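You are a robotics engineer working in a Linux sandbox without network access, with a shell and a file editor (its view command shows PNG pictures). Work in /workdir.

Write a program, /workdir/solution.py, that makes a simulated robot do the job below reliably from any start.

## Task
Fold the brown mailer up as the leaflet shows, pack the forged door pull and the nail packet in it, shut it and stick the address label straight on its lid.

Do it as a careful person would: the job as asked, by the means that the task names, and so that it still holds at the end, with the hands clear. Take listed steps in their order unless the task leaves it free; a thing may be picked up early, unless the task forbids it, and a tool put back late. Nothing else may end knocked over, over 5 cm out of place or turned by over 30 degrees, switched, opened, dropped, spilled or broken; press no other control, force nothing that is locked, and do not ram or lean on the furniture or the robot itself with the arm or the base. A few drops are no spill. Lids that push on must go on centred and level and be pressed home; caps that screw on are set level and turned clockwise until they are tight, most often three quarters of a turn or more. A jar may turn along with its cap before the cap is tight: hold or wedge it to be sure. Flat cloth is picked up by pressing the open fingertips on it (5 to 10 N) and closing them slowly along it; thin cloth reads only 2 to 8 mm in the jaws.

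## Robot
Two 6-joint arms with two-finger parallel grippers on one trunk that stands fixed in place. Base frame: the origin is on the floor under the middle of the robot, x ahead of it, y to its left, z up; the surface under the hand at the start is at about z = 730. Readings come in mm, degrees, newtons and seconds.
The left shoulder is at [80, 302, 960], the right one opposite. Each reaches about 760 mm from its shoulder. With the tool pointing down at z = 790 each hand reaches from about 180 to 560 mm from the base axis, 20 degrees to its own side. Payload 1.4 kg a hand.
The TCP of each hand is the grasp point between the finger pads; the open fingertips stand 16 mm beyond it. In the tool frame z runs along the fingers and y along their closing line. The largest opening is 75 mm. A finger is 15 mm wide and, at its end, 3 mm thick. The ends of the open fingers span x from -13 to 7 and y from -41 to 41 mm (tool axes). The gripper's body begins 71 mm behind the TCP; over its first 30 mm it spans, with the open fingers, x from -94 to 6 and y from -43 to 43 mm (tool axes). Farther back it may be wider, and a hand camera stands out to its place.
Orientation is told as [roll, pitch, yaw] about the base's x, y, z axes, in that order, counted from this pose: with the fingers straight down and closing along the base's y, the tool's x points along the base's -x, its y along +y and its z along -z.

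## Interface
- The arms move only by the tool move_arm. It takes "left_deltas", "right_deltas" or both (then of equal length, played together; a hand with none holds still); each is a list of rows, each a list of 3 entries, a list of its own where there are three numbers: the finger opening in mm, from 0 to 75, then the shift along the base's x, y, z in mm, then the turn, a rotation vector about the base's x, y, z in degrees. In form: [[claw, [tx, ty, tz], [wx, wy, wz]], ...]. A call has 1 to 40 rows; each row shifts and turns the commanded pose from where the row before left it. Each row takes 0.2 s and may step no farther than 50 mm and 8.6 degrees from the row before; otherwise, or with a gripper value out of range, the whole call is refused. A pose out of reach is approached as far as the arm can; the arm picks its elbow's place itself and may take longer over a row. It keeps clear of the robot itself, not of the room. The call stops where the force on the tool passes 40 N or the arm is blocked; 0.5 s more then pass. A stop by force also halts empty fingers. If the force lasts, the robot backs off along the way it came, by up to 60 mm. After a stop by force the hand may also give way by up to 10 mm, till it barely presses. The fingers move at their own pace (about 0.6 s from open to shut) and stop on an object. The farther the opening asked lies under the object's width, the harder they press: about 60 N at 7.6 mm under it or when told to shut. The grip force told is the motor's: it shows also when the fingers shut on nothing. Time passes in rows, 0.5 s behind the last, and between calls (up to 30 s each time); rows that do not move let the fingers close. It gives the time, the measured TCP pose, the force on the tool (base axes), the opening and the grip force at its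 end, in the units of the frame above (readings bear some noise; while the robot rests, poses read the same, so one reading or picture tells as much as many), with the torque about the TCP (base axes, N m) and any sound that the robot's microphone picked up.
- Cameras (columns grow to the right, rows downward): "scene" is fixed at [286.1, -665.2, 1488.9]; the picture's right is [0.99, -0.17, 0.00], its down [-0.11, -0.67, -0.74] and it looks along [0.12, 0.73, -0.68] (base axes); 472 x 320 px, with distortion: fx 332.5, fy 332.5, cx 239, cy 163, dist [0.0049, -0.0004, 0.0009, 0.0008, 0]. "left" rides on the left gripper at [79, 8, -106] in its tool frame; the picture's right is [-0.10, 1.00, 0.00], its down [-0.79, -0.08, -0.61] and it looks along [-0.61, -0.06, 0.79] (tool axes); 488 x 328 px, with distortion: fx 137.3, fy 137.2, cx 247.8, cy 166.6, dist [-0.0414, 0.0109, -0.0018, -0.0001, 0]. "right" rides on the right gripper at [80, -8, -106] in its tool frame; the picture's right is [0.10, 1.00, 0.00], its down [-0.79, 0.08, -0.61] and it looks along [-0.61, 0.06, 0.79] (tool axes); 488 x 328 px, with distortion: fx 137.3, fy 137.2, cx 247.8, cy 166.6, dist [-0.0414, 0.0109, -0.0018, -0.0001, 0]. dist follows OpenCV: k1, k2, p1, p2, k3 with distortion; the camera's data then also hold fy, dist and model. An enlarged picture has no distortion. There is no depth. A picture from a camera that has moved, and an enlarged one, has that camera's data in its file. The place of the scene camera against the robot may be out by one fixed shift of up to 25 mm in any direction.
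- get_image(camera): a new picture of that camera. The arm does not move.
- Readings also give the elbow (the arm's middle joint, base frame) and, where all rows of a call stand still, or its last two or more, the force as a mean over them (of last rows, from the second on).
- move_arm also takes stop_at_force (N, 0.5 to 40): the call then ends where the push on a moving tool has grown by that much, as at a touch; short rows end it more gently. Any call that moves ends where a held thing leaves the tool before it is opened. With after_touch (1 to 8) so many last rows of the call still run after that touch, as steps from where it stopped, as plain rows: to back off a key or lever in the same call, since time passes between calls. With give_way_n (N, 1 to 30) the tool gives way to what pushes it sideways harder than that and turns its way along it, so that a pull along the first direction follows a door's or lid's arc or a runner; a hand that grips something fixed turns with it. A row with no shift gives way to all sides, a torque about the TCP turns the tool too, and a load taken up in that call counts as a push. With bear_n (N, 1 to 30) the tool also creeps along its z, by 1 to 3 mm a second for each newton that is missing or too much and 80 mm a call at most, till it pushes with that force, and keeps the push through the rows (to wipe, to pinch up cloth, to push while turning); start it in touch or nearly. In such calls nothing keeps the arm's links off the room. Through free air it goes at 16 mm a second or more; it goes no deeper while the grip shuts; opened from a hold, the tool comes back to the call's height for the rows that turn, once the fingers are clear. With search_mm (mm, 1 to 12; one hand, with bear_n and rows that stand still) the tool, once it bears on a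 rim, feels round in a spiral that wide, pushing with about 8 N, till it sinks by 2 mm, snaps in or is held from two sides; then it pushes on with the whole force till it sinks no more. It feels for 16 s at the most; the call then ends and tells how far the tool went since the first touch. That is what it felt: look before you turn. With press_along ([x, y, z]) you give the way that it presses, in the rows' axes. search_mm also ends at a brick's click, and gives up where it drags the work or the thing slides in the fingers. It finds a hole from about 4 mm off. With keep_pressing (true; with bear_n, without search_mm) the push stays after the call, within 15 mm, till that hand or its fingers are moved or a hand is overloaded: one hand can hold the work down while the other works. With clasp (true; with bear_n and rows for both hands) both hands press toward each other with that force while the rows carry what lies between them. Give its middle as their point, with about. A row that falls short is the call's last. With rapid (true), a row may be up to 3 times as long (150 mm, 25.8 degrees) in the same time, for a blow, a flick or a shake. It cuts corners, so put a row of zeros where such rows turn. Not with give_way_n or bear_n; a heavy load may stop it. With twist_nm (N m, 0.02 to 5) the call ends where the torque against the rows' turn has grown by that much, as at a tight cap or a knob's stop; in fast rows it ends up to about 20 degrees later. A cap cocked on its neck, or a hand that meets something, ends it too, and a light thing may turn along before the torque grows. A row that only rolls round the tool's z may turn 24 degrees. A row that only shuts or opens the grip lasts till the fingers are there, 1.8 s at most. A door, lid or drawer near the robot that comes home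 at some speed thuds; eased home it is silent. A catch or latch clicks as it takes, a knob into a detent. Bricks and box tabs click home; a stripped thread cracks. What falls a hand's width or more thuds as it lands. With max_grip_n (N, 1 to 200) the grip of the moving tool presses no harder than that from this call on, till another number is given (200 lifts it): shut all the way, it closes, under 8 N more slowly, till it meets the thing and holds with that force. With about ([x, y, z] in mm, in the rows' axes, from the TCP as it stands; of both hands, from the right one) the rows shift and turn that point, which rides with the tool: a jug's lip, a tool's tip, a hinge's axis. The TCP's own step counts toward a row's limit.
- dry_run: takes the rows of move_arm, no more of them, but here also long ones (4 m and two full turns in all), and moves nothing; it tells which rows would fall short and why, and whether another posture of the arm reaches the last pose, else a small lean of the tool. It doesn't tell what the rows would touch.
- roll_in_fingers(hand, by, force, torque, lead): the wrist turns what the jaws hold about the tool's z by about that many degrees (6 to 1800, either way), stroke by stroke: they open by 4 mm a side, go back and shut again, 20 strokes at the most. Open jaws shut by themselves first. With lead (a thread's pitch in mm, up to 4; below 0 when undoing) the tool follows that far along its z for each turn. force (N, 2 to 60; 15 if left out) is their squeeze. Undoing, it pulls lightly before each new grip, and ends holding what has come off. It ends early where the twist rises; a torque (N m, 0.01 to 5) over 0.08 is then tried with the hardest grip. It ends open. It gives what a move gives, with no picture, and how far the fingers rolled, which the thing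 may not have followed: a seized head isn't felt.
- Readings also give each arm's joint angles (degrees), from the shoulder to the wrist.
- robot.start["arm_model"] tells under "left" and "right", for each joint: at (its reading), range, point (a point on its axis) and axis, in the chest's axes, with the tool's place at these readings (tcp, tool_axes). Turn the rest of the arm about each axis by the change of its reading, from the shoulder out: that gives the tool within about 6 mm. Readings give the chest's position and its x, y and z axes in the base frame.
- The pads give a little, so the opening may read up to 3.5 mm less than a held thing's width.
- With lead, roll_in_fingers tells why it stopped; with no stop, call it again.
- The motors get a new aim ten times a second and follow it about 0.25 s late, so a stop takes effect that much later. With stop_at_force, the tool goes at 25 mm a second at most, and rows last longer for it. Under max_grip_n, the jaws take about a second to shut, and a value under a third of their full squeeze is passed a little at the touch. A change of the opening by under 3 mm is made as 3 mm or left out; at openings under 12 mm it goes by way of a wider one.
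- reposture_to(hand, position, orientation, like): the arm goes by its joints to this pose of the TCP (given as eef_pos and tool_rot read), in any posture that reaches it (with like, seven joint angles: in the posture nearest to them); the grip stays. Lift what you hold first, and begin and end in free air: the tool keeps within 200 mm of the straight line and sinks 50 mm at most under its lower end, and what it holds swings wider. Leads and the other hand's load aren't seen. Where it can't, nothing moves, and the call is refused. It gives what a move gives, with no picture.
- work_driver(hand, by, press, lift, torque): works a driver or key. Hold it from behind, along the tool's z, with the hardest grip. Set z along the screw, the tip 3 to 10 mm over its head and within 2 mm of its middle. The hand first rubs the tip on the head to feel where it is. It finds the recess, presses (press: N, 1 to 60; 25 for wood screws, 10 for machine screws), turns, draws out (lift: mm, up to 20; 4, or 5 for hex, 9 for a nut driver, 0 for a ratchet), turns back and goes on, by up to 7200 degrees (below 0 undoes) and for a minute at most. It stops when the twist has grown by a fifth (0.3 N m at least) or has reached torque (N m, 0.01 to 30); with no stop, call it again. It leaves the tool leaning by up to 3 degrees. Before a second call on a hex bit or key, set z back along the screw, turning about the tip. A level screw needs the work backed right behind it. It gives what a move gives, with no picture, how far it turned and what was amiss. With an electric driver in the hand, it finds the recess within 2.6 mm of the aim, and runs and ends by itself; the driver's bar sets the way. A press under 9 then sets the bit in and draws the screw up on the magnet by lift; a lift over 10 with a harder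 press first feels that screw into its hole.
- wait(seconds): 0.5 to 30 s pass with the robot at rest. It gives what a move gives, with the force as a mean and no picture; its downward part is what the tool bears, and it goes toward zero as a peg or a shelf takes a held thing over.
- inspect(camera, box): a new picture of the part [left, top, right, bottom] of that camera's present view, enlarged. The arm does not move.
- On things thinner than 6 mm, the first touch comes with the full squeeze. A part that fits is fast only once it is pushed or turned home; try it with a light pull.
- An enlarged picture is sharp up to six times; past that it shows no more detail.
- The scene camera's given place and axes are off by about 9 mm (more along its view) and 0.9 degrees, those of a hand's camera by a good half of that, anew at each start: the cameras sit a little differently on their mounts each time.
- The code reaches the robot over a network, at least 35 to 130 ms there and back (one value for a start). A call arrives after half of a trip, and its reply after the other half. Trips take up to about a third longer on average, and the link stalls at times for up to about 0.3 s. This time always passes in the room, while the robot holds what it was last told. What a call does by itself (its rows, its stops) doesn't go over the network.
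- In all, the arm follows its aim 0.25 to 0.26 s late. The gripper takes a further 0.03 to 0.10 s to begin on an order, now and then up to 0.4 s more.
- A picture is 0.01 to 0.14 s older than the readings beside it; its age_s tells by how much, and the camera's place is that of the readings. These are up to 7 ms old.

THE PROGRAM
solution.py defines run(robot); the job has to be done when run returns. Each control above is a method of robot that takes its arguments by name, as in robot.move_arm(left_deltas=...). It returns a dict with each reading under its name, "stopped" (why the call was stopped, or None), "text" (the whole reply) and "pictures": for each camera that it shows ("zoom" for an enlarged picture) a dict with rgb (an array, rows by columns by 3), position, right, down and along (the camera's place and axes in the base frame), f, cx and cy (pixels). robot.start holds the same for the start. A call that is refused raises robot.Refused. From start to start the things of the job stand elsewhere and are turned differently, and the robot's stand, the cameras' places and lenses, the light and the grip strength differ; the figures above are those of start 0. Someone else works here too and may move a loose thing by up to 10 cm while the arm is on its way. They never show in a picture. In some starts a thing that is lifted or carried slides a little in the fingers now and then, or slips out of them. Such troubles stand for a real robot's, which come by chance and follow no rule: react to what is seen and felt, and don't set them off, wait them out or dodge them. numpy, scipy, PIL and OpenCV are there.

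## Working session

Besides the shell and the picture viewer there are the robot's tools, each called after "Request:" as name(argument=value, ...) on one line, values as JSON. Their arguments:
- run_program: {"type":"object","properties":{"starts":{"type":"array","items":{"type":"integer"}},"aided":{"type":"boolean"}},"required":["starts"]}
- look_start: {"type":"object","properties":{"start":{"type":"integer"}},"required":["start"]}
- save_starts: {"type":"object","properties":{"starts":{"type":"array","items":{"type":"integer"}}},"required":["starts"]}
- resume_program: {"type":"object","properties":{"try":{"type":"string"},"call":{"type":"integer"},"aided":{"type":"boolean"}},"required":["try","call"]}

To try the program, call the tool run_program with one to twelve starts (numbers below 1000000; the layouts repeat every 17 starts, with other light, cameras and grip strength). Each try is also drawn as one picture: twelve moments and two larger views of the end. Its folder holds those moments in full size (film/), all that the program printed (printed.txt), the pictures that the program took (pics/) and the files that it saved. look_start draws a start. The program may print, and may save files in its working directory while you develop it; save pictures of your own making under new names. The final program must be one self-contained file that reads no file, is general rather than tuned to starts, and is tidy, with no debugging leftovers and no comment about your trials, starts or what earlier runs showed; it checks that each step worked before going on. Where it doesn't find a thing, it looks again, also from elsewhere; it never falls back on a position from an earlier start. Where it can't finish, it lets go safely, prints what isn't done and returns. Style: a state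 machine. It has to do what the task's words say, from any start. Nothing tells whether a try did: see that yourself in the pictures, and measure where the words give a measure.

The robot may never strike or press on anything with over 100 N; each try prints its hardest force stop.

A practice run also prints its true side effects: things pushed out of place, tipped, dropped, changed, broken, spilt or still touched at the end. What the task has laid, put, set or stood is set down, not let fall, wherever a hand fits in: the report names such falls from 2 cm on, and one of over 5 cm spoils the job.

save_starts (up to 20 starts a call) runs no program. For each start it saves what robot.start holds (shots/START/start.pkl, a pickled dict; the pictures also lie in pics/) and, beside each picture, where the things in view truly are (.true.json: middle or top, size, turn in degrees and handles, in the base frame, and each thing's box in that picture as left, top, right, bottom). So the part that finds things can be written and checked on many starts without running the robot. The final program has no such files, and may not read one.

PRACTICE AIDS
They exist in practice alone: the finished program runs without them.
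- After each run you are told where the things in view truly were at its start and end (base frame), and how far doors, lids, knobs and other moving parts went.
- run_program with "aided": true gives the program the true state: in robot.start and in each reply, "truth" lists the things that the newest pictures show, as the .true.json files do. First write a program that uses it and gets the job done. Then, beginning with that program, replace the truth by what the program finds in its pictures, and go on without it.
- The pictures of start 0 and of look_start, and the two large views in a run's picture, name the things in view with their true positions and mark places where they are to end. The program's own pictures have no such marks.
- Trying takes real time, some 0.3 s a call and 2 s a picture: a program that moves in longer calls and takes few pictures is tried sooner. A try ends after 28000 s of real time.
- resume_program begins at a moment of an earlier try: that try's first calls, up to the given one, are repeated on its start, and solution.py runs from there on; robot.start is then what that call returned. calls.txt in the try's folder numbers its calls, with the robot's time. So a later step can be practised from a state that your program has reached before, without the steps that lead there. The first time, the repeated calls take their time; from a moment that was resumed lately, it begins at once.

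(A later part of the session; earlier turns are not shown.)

```bash
cd /workdir && wc -l src/* && cat b && cat src/y_job.py
```

```text
   142 src/a_math.py
   135 src/b_arm.py
   205 src/c_rig.py
    91 src/d_mailer.py
    69 src/e_view.py
   153 src/f_fit.py
   190 src/g_eyes.py
   116 src/h_things.py
   180 src/i_poses.py
   153 src/j_plan.py
    82 src/k_track.py
   316 src/x_hands.py
   427 src/y_job.py
  2259 total
#!/bin/bash
# ./b [RUN CALL] ; env STOP=state, TRUTH=0/1 (act on the true mailer shape), JOB=files of the job (default src/[x-z]*.py)
cd /workdir; cat src/[a-w]*.py > solution.py; J0=$(wc -l < solution.py); cat ${JOB:-src/[xy]*.py} >> solution.py; J1=$(wc -l < solution.py); cat dev/h.py >> solution.py
if [ -n "$1" ]; then echo "RESUME=('$1',$2)" >> solution.py; else echo "RESUME=None" >> solution.py; fi
echo "RES='$RES'; GOTO='$GOTO'; STOP='$STOP'; TRUTH=${TRUTH:-0}; SNAP=(${SNAP}); TRIES=${TRIES:-99}; JOB0=$J0; JOB1=$((J1+1))" >> solution.py; python3 -m pyflakes solution.py 2>/dev/null | head; python3 -c "import ast;ast.parse(open('solution.py').read())"


# ---------------------------------------------------------------- the job

ATTEMPTS = 5
# The hinges that each state may move; * stands for the side that is worked on.
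IN_PLAY = {'curl_lid': ('lid', 'tuck'), 'front_wall': ('front', 'lid', 'front ear+', 'front ear-'),
           'raise_lid': ('back', 'lid', 'tuck'), 'back_wall': ('front', 'back', 'lid', 'back ear+', 'back ear-'),
           'ears': ('front', 'back', 'front ear*', 'back ear*'),
           'side_wall': ('front', 'back', 'front ear*', 'back ear*', 'outer*', 'top*', 'inner*'),
           'pack': ('lid',), 'wing': ('lid', 'wing*'), 'tuck': ('lid', 'tuck'), 'shut': ('lid', 'tuck')}
CLICKED = {'front': 90.5, 'back': 89.5, 'front ear*': 89.5, 'back ear*': 89.5, 'outer*': 89.5, 'top*': 87, 'inner*': 92}


class Job(Worker):
    """The state machine. Each state looks first, does what is left of its step, checks it and names the next."""

    FIRST = 'survey'
    attempt, pinch = 0, None

    def survey(self):
        rig, eyes, views, scenes = self.rig, self.eyes, [], [self.eyes.take('scene')]
        unseen = grid(np.arange(150, 800, 20), span(600, 20), [0])
        unseen[:, 2] = TABLE + np.maximum(np.where(unseen[:, 1] < -40, 80, 35), 2 * (unseen[:, 0] - 540)).clip(0, 330)
        rig.obstacles = cKDTree(unseen)
        rig.travel('right', aloft('right', *SURVEY[1]))
        for hand in HANDS:
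            for pose in SURVEY:
                rig.travel(hand, aloft(hand, *pose))
                views.append(eyes.take(hand))
            scenes.append(eyes.take('scene'))
        if not eyes.calibrate(views + scenes, 3):
            raise Trouble('the flat blank is not found')
        views = [eyes.locate(view) for view in views]
        places = {name: seek(views, name, *WHOLE_BENCH) for name in (*PACKING, 'label')}
        for name, place in places.items():
            if not place:
                raise Trouble(f'the {name} is not found')
        self.bench, self.tracker = Bench(rig, views, places), Tracker(eyes)
        return 'curl_lid'

    def curl_lid(self):
        """Lifts the lid's edge by friction. The set that this leaves in its fold lets the blank be rocked."""
        rig, (front, back) = self.rig, self.station('walls', 1, -1)
        P, push = self.place(), (21, 27, 16)[self.attempt % 3]
        self.approach({front: lid_root(P, 50), back: lid_edge(P, 0, 12).shifted(50 * UP)})
        P = self.look()
        rig.press({front: lid_root(P, 2)}, 24)
        rig.press({back: lid_edge(P, 0, 7)}, 8)
        against = lid_edge(P, 0, push=push)
        rig.go(back, against._replace(push=against.push + rig.goal[back].push), speed=3)
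        rig.go(back, against, lid_edge(P, 3, push=push), speed=0.8)
        rig.go(back, *[lid_edge(P, angle, push=push) for angle in range(9, 55, 9)], speed=7)
        rig.go(back, lid_edge(P, 52, 30), lid_edge(P, 52, 80), speed=15)
        rig.go(front, lid_root(P, 50))
        self.watch({'lid': 10})
        if self.angle('lid') < 8:
            raise Trouble('the lid has not lifted')
        return 'front_wall'

    def front_wall(self):
        rig, (front, back) = self.rig, hands_of('walls', self.mirror)
        P = self.watch()
        if self.angle('front') < 45:
            self.approach({front: at_front(P, -128, 38), back: poke(P, 170, 80, 10)})
            rig.press({back: poke(P, 170, 2, 10)}, 14)
            rig.go(front, at_front(P, -118, 8), at_front(P, -76, 7), speed=10)
            rig.go(back, poke(P, 170, 50, 10), poke(P, 22, 60, 40, x=BESIDE), speed=20)
            rig.press({back: poke(P, 22, 2, 40, x=BESIDE)}, 22)
            P = self.look({'front': 19, 'back': 6})
            rig.follow(front, [on_wall(P, -1, 30, angle, 55, BESIDE) for angle in (25, 38, 50, 62)], every=1)
        else:
            self.approach({front: at_front(P, -105, 60), back: poke(P, 22, 60, 40, x=BESIDE)})
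            rig.press({back: poke(P, 22, 2, 40, x=BESIDE)}, 22)
            rig.go(front, at_front(P, -100, 20), on_wall(P, -1, 32, self.angle('front') - 15, 50, BESIDE))
        P = self.crease(front, 'front', BESIDE)
        rig.go(front, on_wall(P, -1, 40, 140, 25, BESIDE), on_wall(P, -1, 40, 115, 35, BESIDE), poke(P, -70, 50, -45, x=BESIDE),
               poke(P, -90, 80, -45, x=BESIDE), speed=10)
        rig.go(back, poke(P, 25, 20, 40, x=BESIDE), poke(P, 90, 110, 40, x=BESIDE))
        self.watch({'front': 91, 'front ear+': -39, 'front ear-': -39})
        if self.angle('front') < 15:
            raise Trouble('no finger has got under the front wall', 'curl_lid')
        if self.angle('front') < 84:
            raise Trouble('the front wall does not stay upright')
        return 'raise_lid'

    def crease(self, hand, wall, x):
        """Folds a long wall far over and holds it there, so that it springs back to upright."""
        sense, P = 1 if wall == 'back' else -1, self.place()
        self.rig.follow(hand, [on_wall(P, sense, *step, x) for step in (
            (32, 76, 50), (33, 90, 47), (35, 105, 42), (37, 120, 35), (39, 132, 28), (40, 140, 24))], limit=22, every=1, again=1)
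        P = self.look({wall: 138} if sense < 0 else {wall: 120}, 4 if sense < 0 else 8)
        self.rig.follow(hand, [on_wall(P, sense, 41, angle, 23, x) for angle in (140, 148, 156, 162, 164, 164)],
                        speed=4, limit=25, every=1, pause=1.5, onward=True)
        self.rig.wait(8)
        return P

    def raise_lid(self):
        """Pulls the lid and the back wall up by the tuck flap, which gives the back wall's fold a first set."""
        rig, (front, back) = self.rig, hands_of('walls', self.mirror)
        P = self.watch()
        self.approach({front: poke(P, 5, 80, -20), back: tuck_edge(P, 268, 70, 35, 50)})
        rig.press({front: poke(P, 5, 2, -20)}, 25)
        rig.go(back, tuck_edge(P, 266, 30, 35, 50), tuck_edge(P, 262, 7, 38, 50), tuck_edge(P, 238, 6, 45, 50), speed=10)
        rig.goal[back] = rig.goal[back]._replace(tip=vec(1, 0, 16))
        if not 1 < rig.grip(back, 0) < 6:
            raise Trouble('the tuck flap is not in the jaws')
        length = norm(P.local(rig.tip(back))[1:] - (208, 16))
        rig.go(back, *[lid_raised(P, angle, length, 12) for angle in (12, *range(20, 91, 10))], speed=12)
        rig.wait(3)
        rig.go(back, lid_raised(P, 70, length))
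        rig.grip(back, 50)
        rig.go(back, tuck_edge(P, 150, 200, 25, 50))
        rig.go(front, poke(P, 2, 15, -20), poke(P, -20, 80, -24))
        self.watch({'back': 40, 'lid': 19, 'tuck': 7}, 6)
        if self.angle('back') < 22:
            raise Trouble('the back wall has not risen')
        return 'back_wall'

    def back_wall(self):
        rig, (front, back) = self.rig, hands_of('walls', self.mirror)
        P = self.watch()
        self.approach({front: poke(P, 5, 80, -20), back: poke(P, 215, 70, 50)})
        rig.press({front: poke(P, 5, 2, -20)}, 25)
        rig.go(back, poke(P, 160, 25, 55), poke(P, 100, 14, 55), speed=20)
        rig.follow(back, [on_wall(P, 1, 36, angle, 55) for angle in (40, 55, 70, 85)])
        rig.follow(back, [on_wall(P, 1, 40, *step) for step in ((100, 50), (112, 48), (124, 45), (134, 42))],
                   limit=22, again=1)
        rig.wait(4)
        rig.go(back, *[on_wall(P, 1, 40, *step) for step in ((110, 48), (85, 50), (58, 52))], speed=12)
        rig.go(front, poke(P, 2, 15, -22), poke(P, -22, 75, -28), poke(P, -75, 75, -30), speed=20)
        P = self.look({'back': 66, 'lid': -3})
        rig.go(front, poke(P, -75, 30, -32))
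        rig.press({front: poke(P, -59, 0, -32)}, 18)
        P = self.crease(back, 'back', 0)
        rig.go(back, *[on_wall(P, 1, *step) for step in ((42, 145, 25), (40, 125, 40), (38, 105, 50))],
               poke(P, 80, 35, 50), speed=10)
        rig.move({back: [poke(P, 130, 30, 55), poke(P, 170, 45, 52)],
                  front: [poke(P, -64, 10, -32), poke(P, -90, 50, -30)]}, speed=20)
        self.watch({'back': 90, 'lid': -3, 'back ear+': -23, 'back ear-': -23}, 6)
        if self.angle('back') < 83:
            raise Trouble('the back wall does not stay upright')
        self.mirror = -1
        return 'ears'

    def hold_box(self, hand, z=14, claw=44, push=12):
        """Takes the front wall, sets it upright and holds the box down by it."""
        P = self.place()
        self.take_wall(hand, P, z, claw, wall=self.angle('front'))
        self.rig.go(hand, clamp(P, z, wall=91), clamp(P, z, push=push, wall=91), speed=5, spin=3)
        return self.look({'front': 90})

    def ears(self):
        rig, (work, hold) = self.rig, self.station('side', self.mirror)
        P = self.hold_box(hold)
        for wall, sense in (('front', -1), ('back', 1)):
            stand, start = self.angle(wall), self.angle(wall + ' ear*') - 22
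            if start > 55:
                continue
            ear = lambda angle, radius=38: on_ear(P, wall, stand, angle, radius)
            if sense < 0:
                rig.travel(work, ear(start).shifted(70 * UP))
            else:
                rig.travel(work, by_ear(P, wall, (175, 60, 90)))
                rig.go(work, ear(start + 15, 75).shifted(8 * UP), ear(start, 55))
            rig.go(work, ear(start))
            rig.follow(work, [ear(angle) for angle in [*np.arange(start + 25, 50, 22), 65, 85]], every=3)
            rig.follow(work, [ear(angle) for angle in (100, 115, 130, 145)], again=1)
            rig.wait(9)
            rig.go(work, *[ear(angle) for angle in (120, 100, 75, 55)], by_ear(P, wall, (140, 25 * sense, 25)), speed=12)
            rig.go(work, by_ear(P, wall, (165, 25 * sense, 110)))
            P = self.look({wall + ' ear*': 85})
        self.leave_wall(hold, P, 14, 44)
        self.watch({'back': 87, 'front ear*': 87, 'back ear*': 83})
        if min(self.angle('front ear*'), self.angle('back ear*')) < 70:
            raise Trouble('an ear does not stay in')
        return 'side_wall'

    def side_wall(self):
        rig, (work, hold) = self.rig, self.station('side', self.mirror)
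        P = self.hold_box(hold)
        rig.travel(work, on_side(P, 215, 45, 45, 0, -12))
        rig.go(hold, clamp(P, wall=86, lean=-33).shifted(22 * UP), speed=10)
        rig.go(work, on_side(P, 205, 12, 50, 0, -12), on_side(P, 172, 10, 55, 0, -12), speed=10)
        rig.go(hold, clamp(P, wall=91), clamp(P, push=15, wall=91), speed=6, spin=3)
        P = self.look({'outer*': 13}, 6)
        rig.follow(work, [on_side(P, *arc(88.2, 1, 84, angle, 4), 50) for angle in (20, 35, 50, 65, 78, 90)])

        def over(angle, lean):
            return on_side(P, 86 - 30 * sin(angle) + 4 * cos(angle), 54 + 30 * cos(angle) + 2 * sin(angle), lean, 54)

        rig.go(work, over(0, 45), speed=4)
        rig.follow(work, [over(*step) for step in ((20, 42), (40, 38), (60, 34), (80, 30))])
        rig.follow(work, [over(95, 24), over(110, 18)])
        rig.go(work, on_side(P, 56, 34, 8, 54), on_side(P, 60, 18, 0, 50), speed=4)
        P = self.look({'outer*': 90, 'top*': 98, 'inner*': 42, 'front ear*': 90, 'back ear*': 90})
        clicks = rig.clicks
        rig.go(work, astride_side(P, 11, 32), speed=3)
        rig.go(work, astride_side(P, 10, 22), astride_side(P, 13, 0), astride_side(P, 15, 0), speed=2)
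        rig.wait(8)
        rig.go(work, astride_side(P, 14, 0), speed=1, max_grip_n=8)
        rig.wait(1)
        for z, push in ((11, 10), (8, 15), (6, 18)):
            rig.go(work, astride_side(P, z, 0, push), speed=1)
        rig.go(work, astride_side(P, 7, 0), speed=1, max_grip_n=3)
        rig.wait(1)
        rig.grip(work, 40)
        rig.go(work, astride_side(P, 25, 40), astride_side(P, 68, 40), speed=10, max_grip_n=200)
        rig.go(work, on_side_top(P, 75))
        rig.go(work, on_side_top(P, 61), speed=5)
        rig.go(work, on_side_top(P, 56, 6), on_side_top(P, 55, 14), on_side_top(P, 55, 22), speed=2)
        rig.go(work, on_side_top(P, 80), speed=10)
        self.leave_wall(hold, P, 14, 44)
        if rig.clicks == clicks:
            raise Trouble('the side wall has not clicked home')
        self.tracker.lock(self.sided(CLICKED))
        self.mirror = -self.mirror
        return 'ears' if self.mirror > 0 else 'pack'

    def pack(self):
        name = next(name for name in PACKING if name not in self.packed)
        if self.attempt:
            self.watch()
        else:
            self.station('wing', self.mirror)
        for _ in range(4):
            slot = Place(self.place().world((0, PACKING[name].y, 0)), self.place().yaw)
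            hand = self.transfer(name, lambda: slot)
            place = self.bench.places[name]
            place = self.in_box(place) and self.seek_in_box(hand, name) or place
            if (abs(slot.local(place.origin)[:2]) < PACKING[name].slack).all() and abs(sin(place.yaw - slot.yaw)) < 0.15:
                del self.bench.places[name]
                self.packed.append(name)
                return 'pack' if len(self.packed) < len(PACKING) else 'wing'
        raise Trouble(f'the {name} does not get to its place in the box')

    def wing(self):
        rig, (work, hold) = self.rig, self.station('wing', self.mirror)
        P = self.hold_box(hold, 28, 34, 10)
        lid, wing = self.lid_lean(), self.angle('wing*')
        if wing < 45:
            rig.travel(work, wing_grip(P, lid, wing, 44, 50))
            rig.go(work, wing_grip(P, lid, wing, 44), speed=12)
            if not 1 < rig.grip(work, 0) < 6:
                raise Trouble('the wing is not in the jaws')
            rig.go(work, *[wing_grip(P, -4, angle, 0) for angle in (20, 40, 60, 80, 100, 118)], speed=10)
            rig.wait(5)
            rig.go(work, *[wing_grip(P, -4, angle, 0) for angle in (100, 80, 68)], speed=10)
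            rig.grip(work, 24)
            rig.go(work, wing_grip(P, -4, 68, 24, 36), speed=15)
            P = self.look({'wing*': 65, 'lid': -4})
            lid = self.lid_lean()
            rig.go(work, wing_clip(P, lid, 135, 36, 9))
        else:
            rig.travel(work, wing_clip(P, lid, 135, 36, 9))
        rig.go(work, wing_clip(P, lid, 100, 36, 9), wing_clip(P, lid, 72, 36, 9), speed=8)
        rig.go(work, wing_clip(P, lid, 66, 28, 2), wing_clip(P, lid, 46, 26, 2), speed=5)
        rig.go(work, wing_clip(P, lid, 44, 12, 2), speed=2)
        rig.wait(4)
        rig.go(work, *[wing_clip(P, lid, *step) for step in ((44, 28, 4), (70, 34, 7), (135, 40, 9))], speed=8)
        self.leave_wall(hold, P, 28, 34)
        self.watch({'wing*': 95, 'lid': lid})
        if self.angle('wing*') < 88:
            raise Trouble('a wing does not stay in')
        self.mirror = -self.mirror
        return 'wing' if self.mirror > 0 else 'tuck'

    def tuck(self):
        rig, (work, hold) = self.rig, self.station('tuck', 1, -1)
        P = self.hold_box(hold, 28, 34, 10)
        lid, tuck = self.lid_lean(), self.angle('tuck')
        rig.travel(work, tuck_grip(P, lid, tuck, 44, aside=90))
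        rig.go(work, tuck_grip(P, lid, tuck, 44), speed=12)
        if not 1 < rig.grip(work, 0) < 6:
            raise Trouble('the tuck flap is not in the jaws')
        steps = (-8, 30), (-14, 60), (-20, 80), (-26, 100), (-29, 114)
        rig.go(work, *[tuck_grip(P, *step, 0) for step in steps if step[1] > tuck], speed=10)
        rig.wait(7)
        rig.go(work, tuck_grip(P, -21, 88, 0), tuck_grip(P, -14, 66, 0), speed=10)
        rig.grip(work, 24)
        rig.go(work, tuck_grip(P, -14, 66, 24, 60), speed=15)
        self.leave_wall(hold, P, 28, 34)
        self.watch({'tuck': 62, 'lid': -11})
        if self.angle('tuck') < 48:
            raise Trouble('the tuck flap does not stay bent')
        return 'shut'

    def shut(self):
        """Lowers the lid by the tuck flap, with the other hand behind the box, and steers the flap in."""
        rig = self.rig
        if self.watch() and self.angle('lid') < 25:
            self.station('shut', 1, -1)
        work, hold = hands_of('shut', self.mirror)
        P, lid, tuck = self.place(), self.lid_lean(), self.angle('tuck')
        self.approach({work: on_tuck(P, lid, tuck, 25, 25)})
        rig.go(work, on_tuck(P, lid, tuck, 4, 25), speed=8)
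        steps = (5, 64), (18, 66), (30, 68), (40, 71), (46, 74), (49, 77)
        rig.follow(work, [on_tuck(P, *step, 3) for step in steps if step[0] > min(lid, 48)], speed=8)
        P = self.look({'lid': 50, 'tuck': 74})
        rig.travel(hold, backstop(P, 90, 45))
        rig.press({hold: backstop(P, 67, 0)}, 18)
        rig.follow(work, [on_tuck(P, *step) for step in ((53, 87), (56, 97), (57, 105))], speed=5, again=1)
        P, bend = self.look({'lid': 59, 'tuck': 98}), 105
        while self.angle('tuck') < 108 and bend < 126:
            more = np.clip(111 - self.angle('tuck'), 5, 9)
            bend += more
            rig.follow(work, [on_tuck(P, 58, bend)], speed=3, onward=True)
            P = self.look({'lid': self.angle('lid') - 1, 'tuck': self.angle('tuck') + more})
        log('bend', bend)
        rig.follow(work, [on_tuck(P, lid, bend + more) for lid, more in ((61, 3), (66, 4), (72, -1))], speed=3, every=3, onward=True)
        rig.go(work, *[on_lid(P, *step) for step in ((76, 3), (82, 5), (90, 6), (90, 14))], speed=3)
        rig.go(hold, backstop(P, 75, 10), backstop(P, 90, 50), speed=20)
        rig.wait(8)
        rig.go(work, on_lid(P, 70), on_lid(P, 70).shifted(30 * UP))
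        self.tracker.shape = self.tracker.guess({'tuck': 89, 'wing+': 96, 'wing-': 96})
        self.watch({'lid': 90})
        if self.angle('lid') < 85:
            raise Trouble('the lid does not stay shut')
        return 'take_label'

    def take_label(self):
        rig, merits = self.rig, self.bench.labelling(self.tracker.shape[None, :3])
        self.pinch = pinch = max(merits, key=merits.get)
        hand, last = pinch.hand, self.bench.places['label']
        log('pinch', pinch, merits[pinch])
        self.retire(OTHER[hand])
        edge = last.world(grid((-70, 70), (-40, 70), [75]))
        found = seek(self.views_of(hand, edge.mean(0), 230, (170, 130), edge), 'label', last.xy, (140, 140))
        if not found:
            raise Trouble('the label is not found on its feeder')
        L = Place(found.xy, found.yaw, -SIDE[hand])
        log('label', L.xy, L.yaw)
        rig.travel(hand, label_pinch(L, pinch, 36, 95, 26))
        rig.follow(hand, [label_pinch(L, pinch, out, 74, 26) for out in (32, 26, 0)], every=1, again=1)
        peek(self, 'in', L.world((0, 0, 75)))
        rig.grip(hand, 0)
        peek(self, 'grip', L.world((0, 0, 75)))
        rig.go(hand, label_pinch(L, pinch, 4, 85), label_pinch(L, pinch, 8, 105), speed=3)
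        rig.go(hand, label_pinch(L, pinch, 8, 105).shifted(40 * UP), speed=8)
        peek(self, 'off', L.world((0, -30, 75)))
        P = Place(ZERO, 0, L.mirror)
        held = label_lay(P, pinch, 48)
        rig.cargo[hand] = (P.world(hanging(grid(span(37, 9), span(22, 11), [0]), 48)) - held.tcp()) @ held.R
        return 'stick_label'

    def label_on_feeder(self):
        last, hand = self.bench.places['label'], OTHER[self.pinch.hand]
        views = self.views_of(hand, last.origin + 75 * UP, 260, (150,))
        xs, ys = (at + span(70, 1) for at in last.xy)
        return find(views, 'stuck label', xs, ys, last.yaw + span(20, 2), 75)[1] > THINGS['stuck label'].least

    def label_over(self, hand, P, name, heights):
        """Sees the label on or over the lid; `heights` gives its height at points in the box's frame."""
        view = self.eyes.take(hand, P.world(grid((-90, 90), (-56, 56), (LID, LID + 45))))
        xs, ys = (at + span(75, 1) for at in P.xy)
        floor = heights(P.local(plane(xs, ys, 0)))[..., 2]
        place, score = find([view], name, xs, ys, P.yaw + span(24, 1), floor)
        log('seen', name, P.local(place.origin), wrap(place.yaw - P.yaw), round(score, 2))
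        peek(self, 'seen', P.world((0, 0, LID)))
        return place if score > THINGS[name].least else None

    def stick_label(self):
        rig, pinch = self.rig, self.pinch
        work, helper = pinch.hand, OTHER[pinch.hand]
        self.mirror = -SIDE[work]
        P = aim = self.place()
        rig.travel(work, label_lay(P, pinch, 70, back=20))
        rig.go(work, label_lay(P, pinch, 52), speed=8)
        self.face(helper, P.world((-15, 0, LID + 20)), 210, azimuth(-P.axes[:, 0]), 76)
        for _ in range(4):
            seen = self.label_over(helper, P, 'held label', lambda points: hanging(points, 52))
            if not seen:
                break
            shift, twist = P.world((0, 1, 0))[:2] - seen.xy, wrap(P.yaw - seen.yaw)
            if norm(shift) < 2 and abs(twist) < 1.5:
                break
            aim = Place(aim.xy + shift, aim.yaw + twist, self.mirror)
            rig.go(work, label_lay(aim, pinch, 52), speed=5)
        if not seen and self.label_on_feeder():
            rig.cargo[work] = NOTHING
            raise Trouble('the label has stayed on its feeder', 'take_label')
        rig.go(work, *[label_lay(aim, pinch, height, back=back) for height, back in ((30, 0), (18, 3), (6, 5))], speed=3)
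        rig.cargo[work] = NOTHING
        peek(self, 'down', P.world((0, 0, LID)))
        rig.travel(helper, dab(P, -28, 40))
        self.rub(helper, P, (-28, -4))
        rig.go(work, label_lay(aim, pinch, 10, 10, 5), speed=2)
        rig.go(work, *[label_lay(aim, pinch, 10, 10, 5, out) for out in (15, 45)], speed=3)
        rig.go(work, label_lay(aim, pinch, 45, 10, 5, 60), speed=15)
        peek(self, 'out', P.world((0, 0, LID)))
        return 'smooth_label'

    def rub(self, hand, P, xs):
        """Presses on the lid at one x after another, and stays down at the last."""
        for x in xs:
            here = P.local(self.rig.tip(hand))[0]
            self.rig.go(hand, dab(P, here, 13), dab(P, x, 13), speed=8)
            self.rig.go(hand, dab(P, x, 3), dab(P, x, 2, 8), speed=4)

    def smooth_label(self):
        rig, helper, P = self.rig, OTHER[self.pinch.hand], self.place()
        self.rub(helper, P, (12, 26, 38, -16, -38))
        rig.go(helper, dab(P, -38, 45), speed=12)
        self.retire(self.pinch.hand)
        self.face(helper, P.world((0, 0, LID)), 230, azimuth(-P.axes[:, 0]), 70)
        seen = self.label_over(helper, P, 'stuck label', lambda points: 0 * points + LID)
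        if not seen or norm(seen.xy - P.xy) > 12 or abs(wrap(seen.yaw - P.yaw)) > 6:
            print('the label is not stuck straight in the middle of the lid')
        return 'done'

    def step(self, state):
        """Runs a state; after a trouble it lets go, looks afresh and names the same state again."""
        if self.tracker:
            self.tracker.in_play = [self.hinge(name) for name in IN_PLAY.get(state, ())]
        try:
            following = getattr(self, state)()
        except (Trouble, self.rig.robot.Refused) as trouble:
            log('TROUBLE', state, trouble)
            print(f'{state}: {trouble.args[0]}')
            self.attempt += 1
            if self.attempt >= ATTEMPTS:
                raise
            self.unsure = True
            self.let_go()
            return trouble.args[1] if isinstance(trouble, Trouble) and trouble.args[1:] else state
        self.attempt = 0
        return following
```

```bash
cd /workdir && cat src/c_rig.py
```

```text
# ---------------------------------------------------------------- moving

OPEN = 8    # jaws that are told to stay this far apart hold nothing, so they lose nothing when card springs out of them


class Rig:
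    """Both arms, moved by goals. `obstacles` holds the points that free moves keep clear of, and `cargo` those
    of what a hand carries, in its tool's frame."""

    def __init__(self, robot):
        self.robot, self.state = robot, robot.start
        self.arms = {h: Arm(robot.start, h) for h in HANDS}
        self.command, self.aim, self.slack, self.droop = {}, {}, {}, dict.fromkeys(HANDS, np.zeros(6))
        for hand in HANDS:
            self.relax(hand)
        self.claw = {h: float(np.clip(round(self.width(h)), 0, 75)) for h in HANDS}
        self.goal = {h: Goal(*self.pose(h), self.claw[h], ZERO, ZERO) for h in HANDS}
        self.obstacles = cKDTree([ZERO])
        self.cargo = dict.fromkeys(HANDS, NOTHING)
        self.bias = {h: ZERO for h in HANDS}
        self.clicks = 0

    def read(self, hand):
        angles = Rotation.from_euler('xyz', self.state[hand + '_tool_rot'], degrees=True)
        return vec(*self.state[hand + '_eef_pos']), angles.as_matrix() @ DOWN

    def joints(self, hand):
        return self.arms[hand].solve(*self.read(hand))[0]

    def pose(self, hand, load=ZERO):
        arm = self.arms[hand]
        return arm.truly(self.joints(hand), arm.errors, load)

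    def tip(self, hand):
        p, R = self.pose(hand)
        return p + R @ self.goal[hand].tip

    def force(self, hand):
        return vec(*self.state[hand + '_wrist_force'])

    def width(self, hand):
        return self.state[hand + '_gripper_width']

    def balls(self, hand):
        arm = self.arms[hand]
        return arm.cover(arm.bent(self.joints(hand), arm.errors), self.width(hand))

    def call(self, control, **arguments):
        """Gives the reason if the call has been cut short."""
        self.state = getattr(self.robot, control)(**arguments)
        self.clicks += 'click' in self.state.get('heard', '')
        return self.state['stopped'] or next((key for key in self.state if 'out of reach' in key), None)

    def relax(self, hand):
        """Goes on from where the arm is, as the robot does after a stop."""
        self.command[hand], self.aim[hand], self.slack[hand] = self.read(hand), self.joints(hand), np.zeros(6)

    def lead(self, hand, q):
        """The pose to command so that the joints come to rest at these angles, in spite of friction and droop."""
        self.slack[hand] = np.clip(self.slack[hand] + (q - self.aim[hand]) / LAG, -1, 1)
        self.aim[hand] = q
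        return self.arms[hand].forward(q + LAG * self.slack[hand] - self.droop[hand])[:2]

    def play(self, paths, speed, spin, **options):
        """Plays a list of (joint angles, opening) for each hand named."""
        paths = {h: [(*self.lead(h, q), claw) for q, claw in path] for h, path in paths.items()}
        now, rows, poses = dict(self.command), {h: [] for h in paths}, {h: [] for h in paths}
        for i in range(max(map(len, paths.values()))):
            ends = {h: path[min(i, len(path) - 1)] for h, path in paths.items()}
            steps = {h: (p - now[h][0], turn_of(R @ now[h][1].T)) for h, (p, R, _) in ends.items()}
            count = int(max(max(norm(d) / speed, norm(w) / spin) for d, w in steps.values())) + 1
            for h, (d, w) in steps.items():
                rows[h] += [[float(ends[h][2]), (d / count).tolist(), (w / count).tolist()]] * count
                poses[h] += [(now[h][0] + d * t, turn(w * t) @ now[h][1]) for t in np.arange(1, count + 1) / count]
                now[h] = ends[h][:2]
        for first in range(0, len(next(iter(rows.values()))), 40):
            part = slice(first, first + 40)
            stop = self.call('move_arm', **{h + '_deltas': rows[h][part] for h in paths}, **options)
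            for h in paths:
                self.command[h], self.claw[h] = poses[h][part][-1], rows[h][part][-1][0]
            if stop:
                for h in paths:
                    self.relax(h)
                raise Trouble(stop)

    def move(self, paths, speed=30, spin=7, **options):
        """Plays a list of goals for each hand named; speed and spin are mm and degrees a row."""
        readings = {h: [(self.arms[h].reading(g), g.claw) for g in path] for h, path in paths.items()}
        self.goal.update({h: path[-1] for h, path in paths.items()})
        try:
            self.play(readings, speed, spin, **options)
        except Trouble as stop:
            if 'held thing' not in stop.args[0] or min(path[-1].claw for path in paths.values()) < OPEN:
                raise
            rest = {h: path[np.argmin([abs(q - self.joints(h)).sum() for q, _ in path]):] for h, path in readings.items()}
            self.play(rest, speed, spin, **options)

    def go(self, hand, *goals, **options):
        self.move({hand: list(goals)}, **options)

    def gaps(self, hand, q, claw):
        """What is left beyond the margins to the joints' limits, the things, the table, the trunk and the other arm."""
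        arm, other = self.arms[hand], OTHER[hand]
        read, true = arm.cover(q, claw), arm.cover(arm.bent(q, arm.errors), claw)
        near = np.minimum(norm(true[:, :, None] - self.balls(other)),
                          norm(read[:, :, None] - self.arms[other].cover(self.joints(other), self.width(other))))
        gaps = [self.obstacles.query(true, distance_upper_bound=120)[0].clip(0, 120) - 20, true[..., 2] - TABLE - 20,
                in_bounds(read) - 12, norm((read - arm.shoulder)[..., :2]) - 70,
                (near - RADII).min(-1) - 15]
        p, R = arm.truly(q, arm.errors)
        cargo = p[:, None] + np.r_[[ZERO], self.cargo[hand]] @ inverse(R)
        load = np.minimum(self.obstacles.query(cargo, distance_upper_bound=120)[0], cargo[..., 2] - TABLE).min(-1)
        return np.stack([arm.room(q) - 6, load - 15, *[(gap - RADII).min(-1) for gap in gaps]], -1)

    def route(self, hand, start, end, claw):
        """Joint angles between which straight moves are free. Margins are let off near a tight start or end."""
        ends = np.stack([start, end])
        least = self.gaps(hand, ends, claw) - 1.5

        def clear(q):
            away = norm(q[:, None] - ends)[..., None]
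            return (self.gaps(hand, q, claw) >= np.minimum(0, (least + 0.4 * away).min(1))).all(-1)

        def free(a, b):
            return all(clear(np.linspace(a, b, int(abs(b - a).max() / step) + 2)).all() for step in (12, 1.5))

        if free(start, end):
            return [start, end]
        chance = np.random.default_rng(0)
        for spread in (1, 2):
            along = chance.uniform(-0.3, 1.3, (500, 1)).clip(0, 1)
            vias = start + along * (end - start) + spread * chance.random((500, 1)) * chance.normal(0, 20, (500, 6))
            vias = vias[clear(vias)]
            reached = [], []
            for via in vias[np.argsort(norm(vias - start) + norm(vias - end))]:
                first, last = free(start, via), free(via, end)
                if first and last:
                    return [start, via, end]
                if first or last:
                    for other in sorted(reached[int(first)], key=lambda q: norm(q - via))[:2]:
                        if free(via, other):
                            return [start, via, other, end] if first else [start, other, via, end]
                    reached[int(last)].append(via)
        raise Trouble(f'no free way for the {hand} hand')

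    def travel(self, hand, goal):
        """Goes to a goal by a way that keeps clear of everything."""
        arm = self.arms[hand]
        end = arm.reading(goal)
        if arm.room(end) < 0:
            raise Trouble(f'a pose is out of the {hand} hand\'s reach')
        claw = max(goal.claw, self.width(hand))
        if self.gaps(hand, end[None], claw)[0, -1] < -30:
            raise Trouble(f'the {OTHER[hand]} arm is in the way')
        corners = self.route(hand, self.joints(hand), end, claw)
        path = []
        for a, b in zip(corners, corners[1:]):
            q = np.linspace(a, b, 120)
            p, R = arm.forward(q)[:2]
            rows = np.maximum(norm(np.diff(p, axis=0)) / 40, norm(turn_of(R[1:] @ inverse(R[:-1]))) / 7).cumsum()
            marks = np.searchsorted(rows, np.linspace(0, rows[-1], int(rows[-1]) + 2)[1:] - 1e-9) + 1
            path += [(q[k], goal.claw) for k in [*marks, marks[-1]]]
        self.goal[hand] = goal
        self.play({hand: path + path[-1:] * 2}, 49, 8.5)
        self.droop[hand] = self.droop[hand] + self.joints(hand) - end
        if abs(self.droop[hand]).max() > MOST_DROOP:
            self.droop[hand] = np.zeros(6)
            self.command[hand] = arm.forward(self.joints(hand) + LAG * self.slack[hand])[:2]

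    def follow(self, hand, path, speed=6, limit=18, every=2, again=0, pause=0, onward=False):
        """Plays a path against a load: after every few goals, the aim is moved by what the tip still lacks.
        A path that goes onward from the last one keeps what that had gathered."""
        bias = self.bias[hand] if onward else ZERO
        for first in [*range(0, len(path), every), *[len(path)] * again]:
            part = path[first:first + every] or path[-1:]
            self.go(hand, *[goal.shifted(bias) for goal in part], speed=speed)
            if pause:
                self.wait(pause)
            self.bias[hand] = bias
            bias = bias + 0.75 * (part[-1].p - self.tip(hand))
            bias = bias * min(1, limit / max(norm(bias), 1e-6))

    def press(self, goals, force):
        """Sets hands down at their goals till they bear on what is there with about this force."""
        self.move({h: [goal.shifted(9 * UP)] for h, goal in goals.items()}, speed=15)
        free, push = {h: np.clip(self.force(h)[2], -3, 4) for h in goals}, dict.fromkeys(goals, 0.4 * force)
        while max(push.values()) < force + 36:
            self.move({h: [goal._replace(push=-push[h] * UP)] for h, goal in goals.items()}, speed=4)
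            lack = {h: force + free[h] - self.force(h)[2] for h in goals}
            if max(lack.values()) < 2.5:
                return
            push = {h: push[h] + 0.75 * lack[h] for h in goals}
        raise Trouble('no surface under the fingers')

    def grip(self, hand, claw):
        self.goal[hand] = self.goal[hand]._replace(claw=claw)
        self.claw[hand] = claw
        if self.call('move_arm', **{hand + '_deltas': [[float(claw), [0, 0, 0], [0, 0, 0]]] * 2}):
            self.relax(hand)
        return self.width(hand)

    def wait(self, seconds):
        self.call('wait', seconds=seconds)
```

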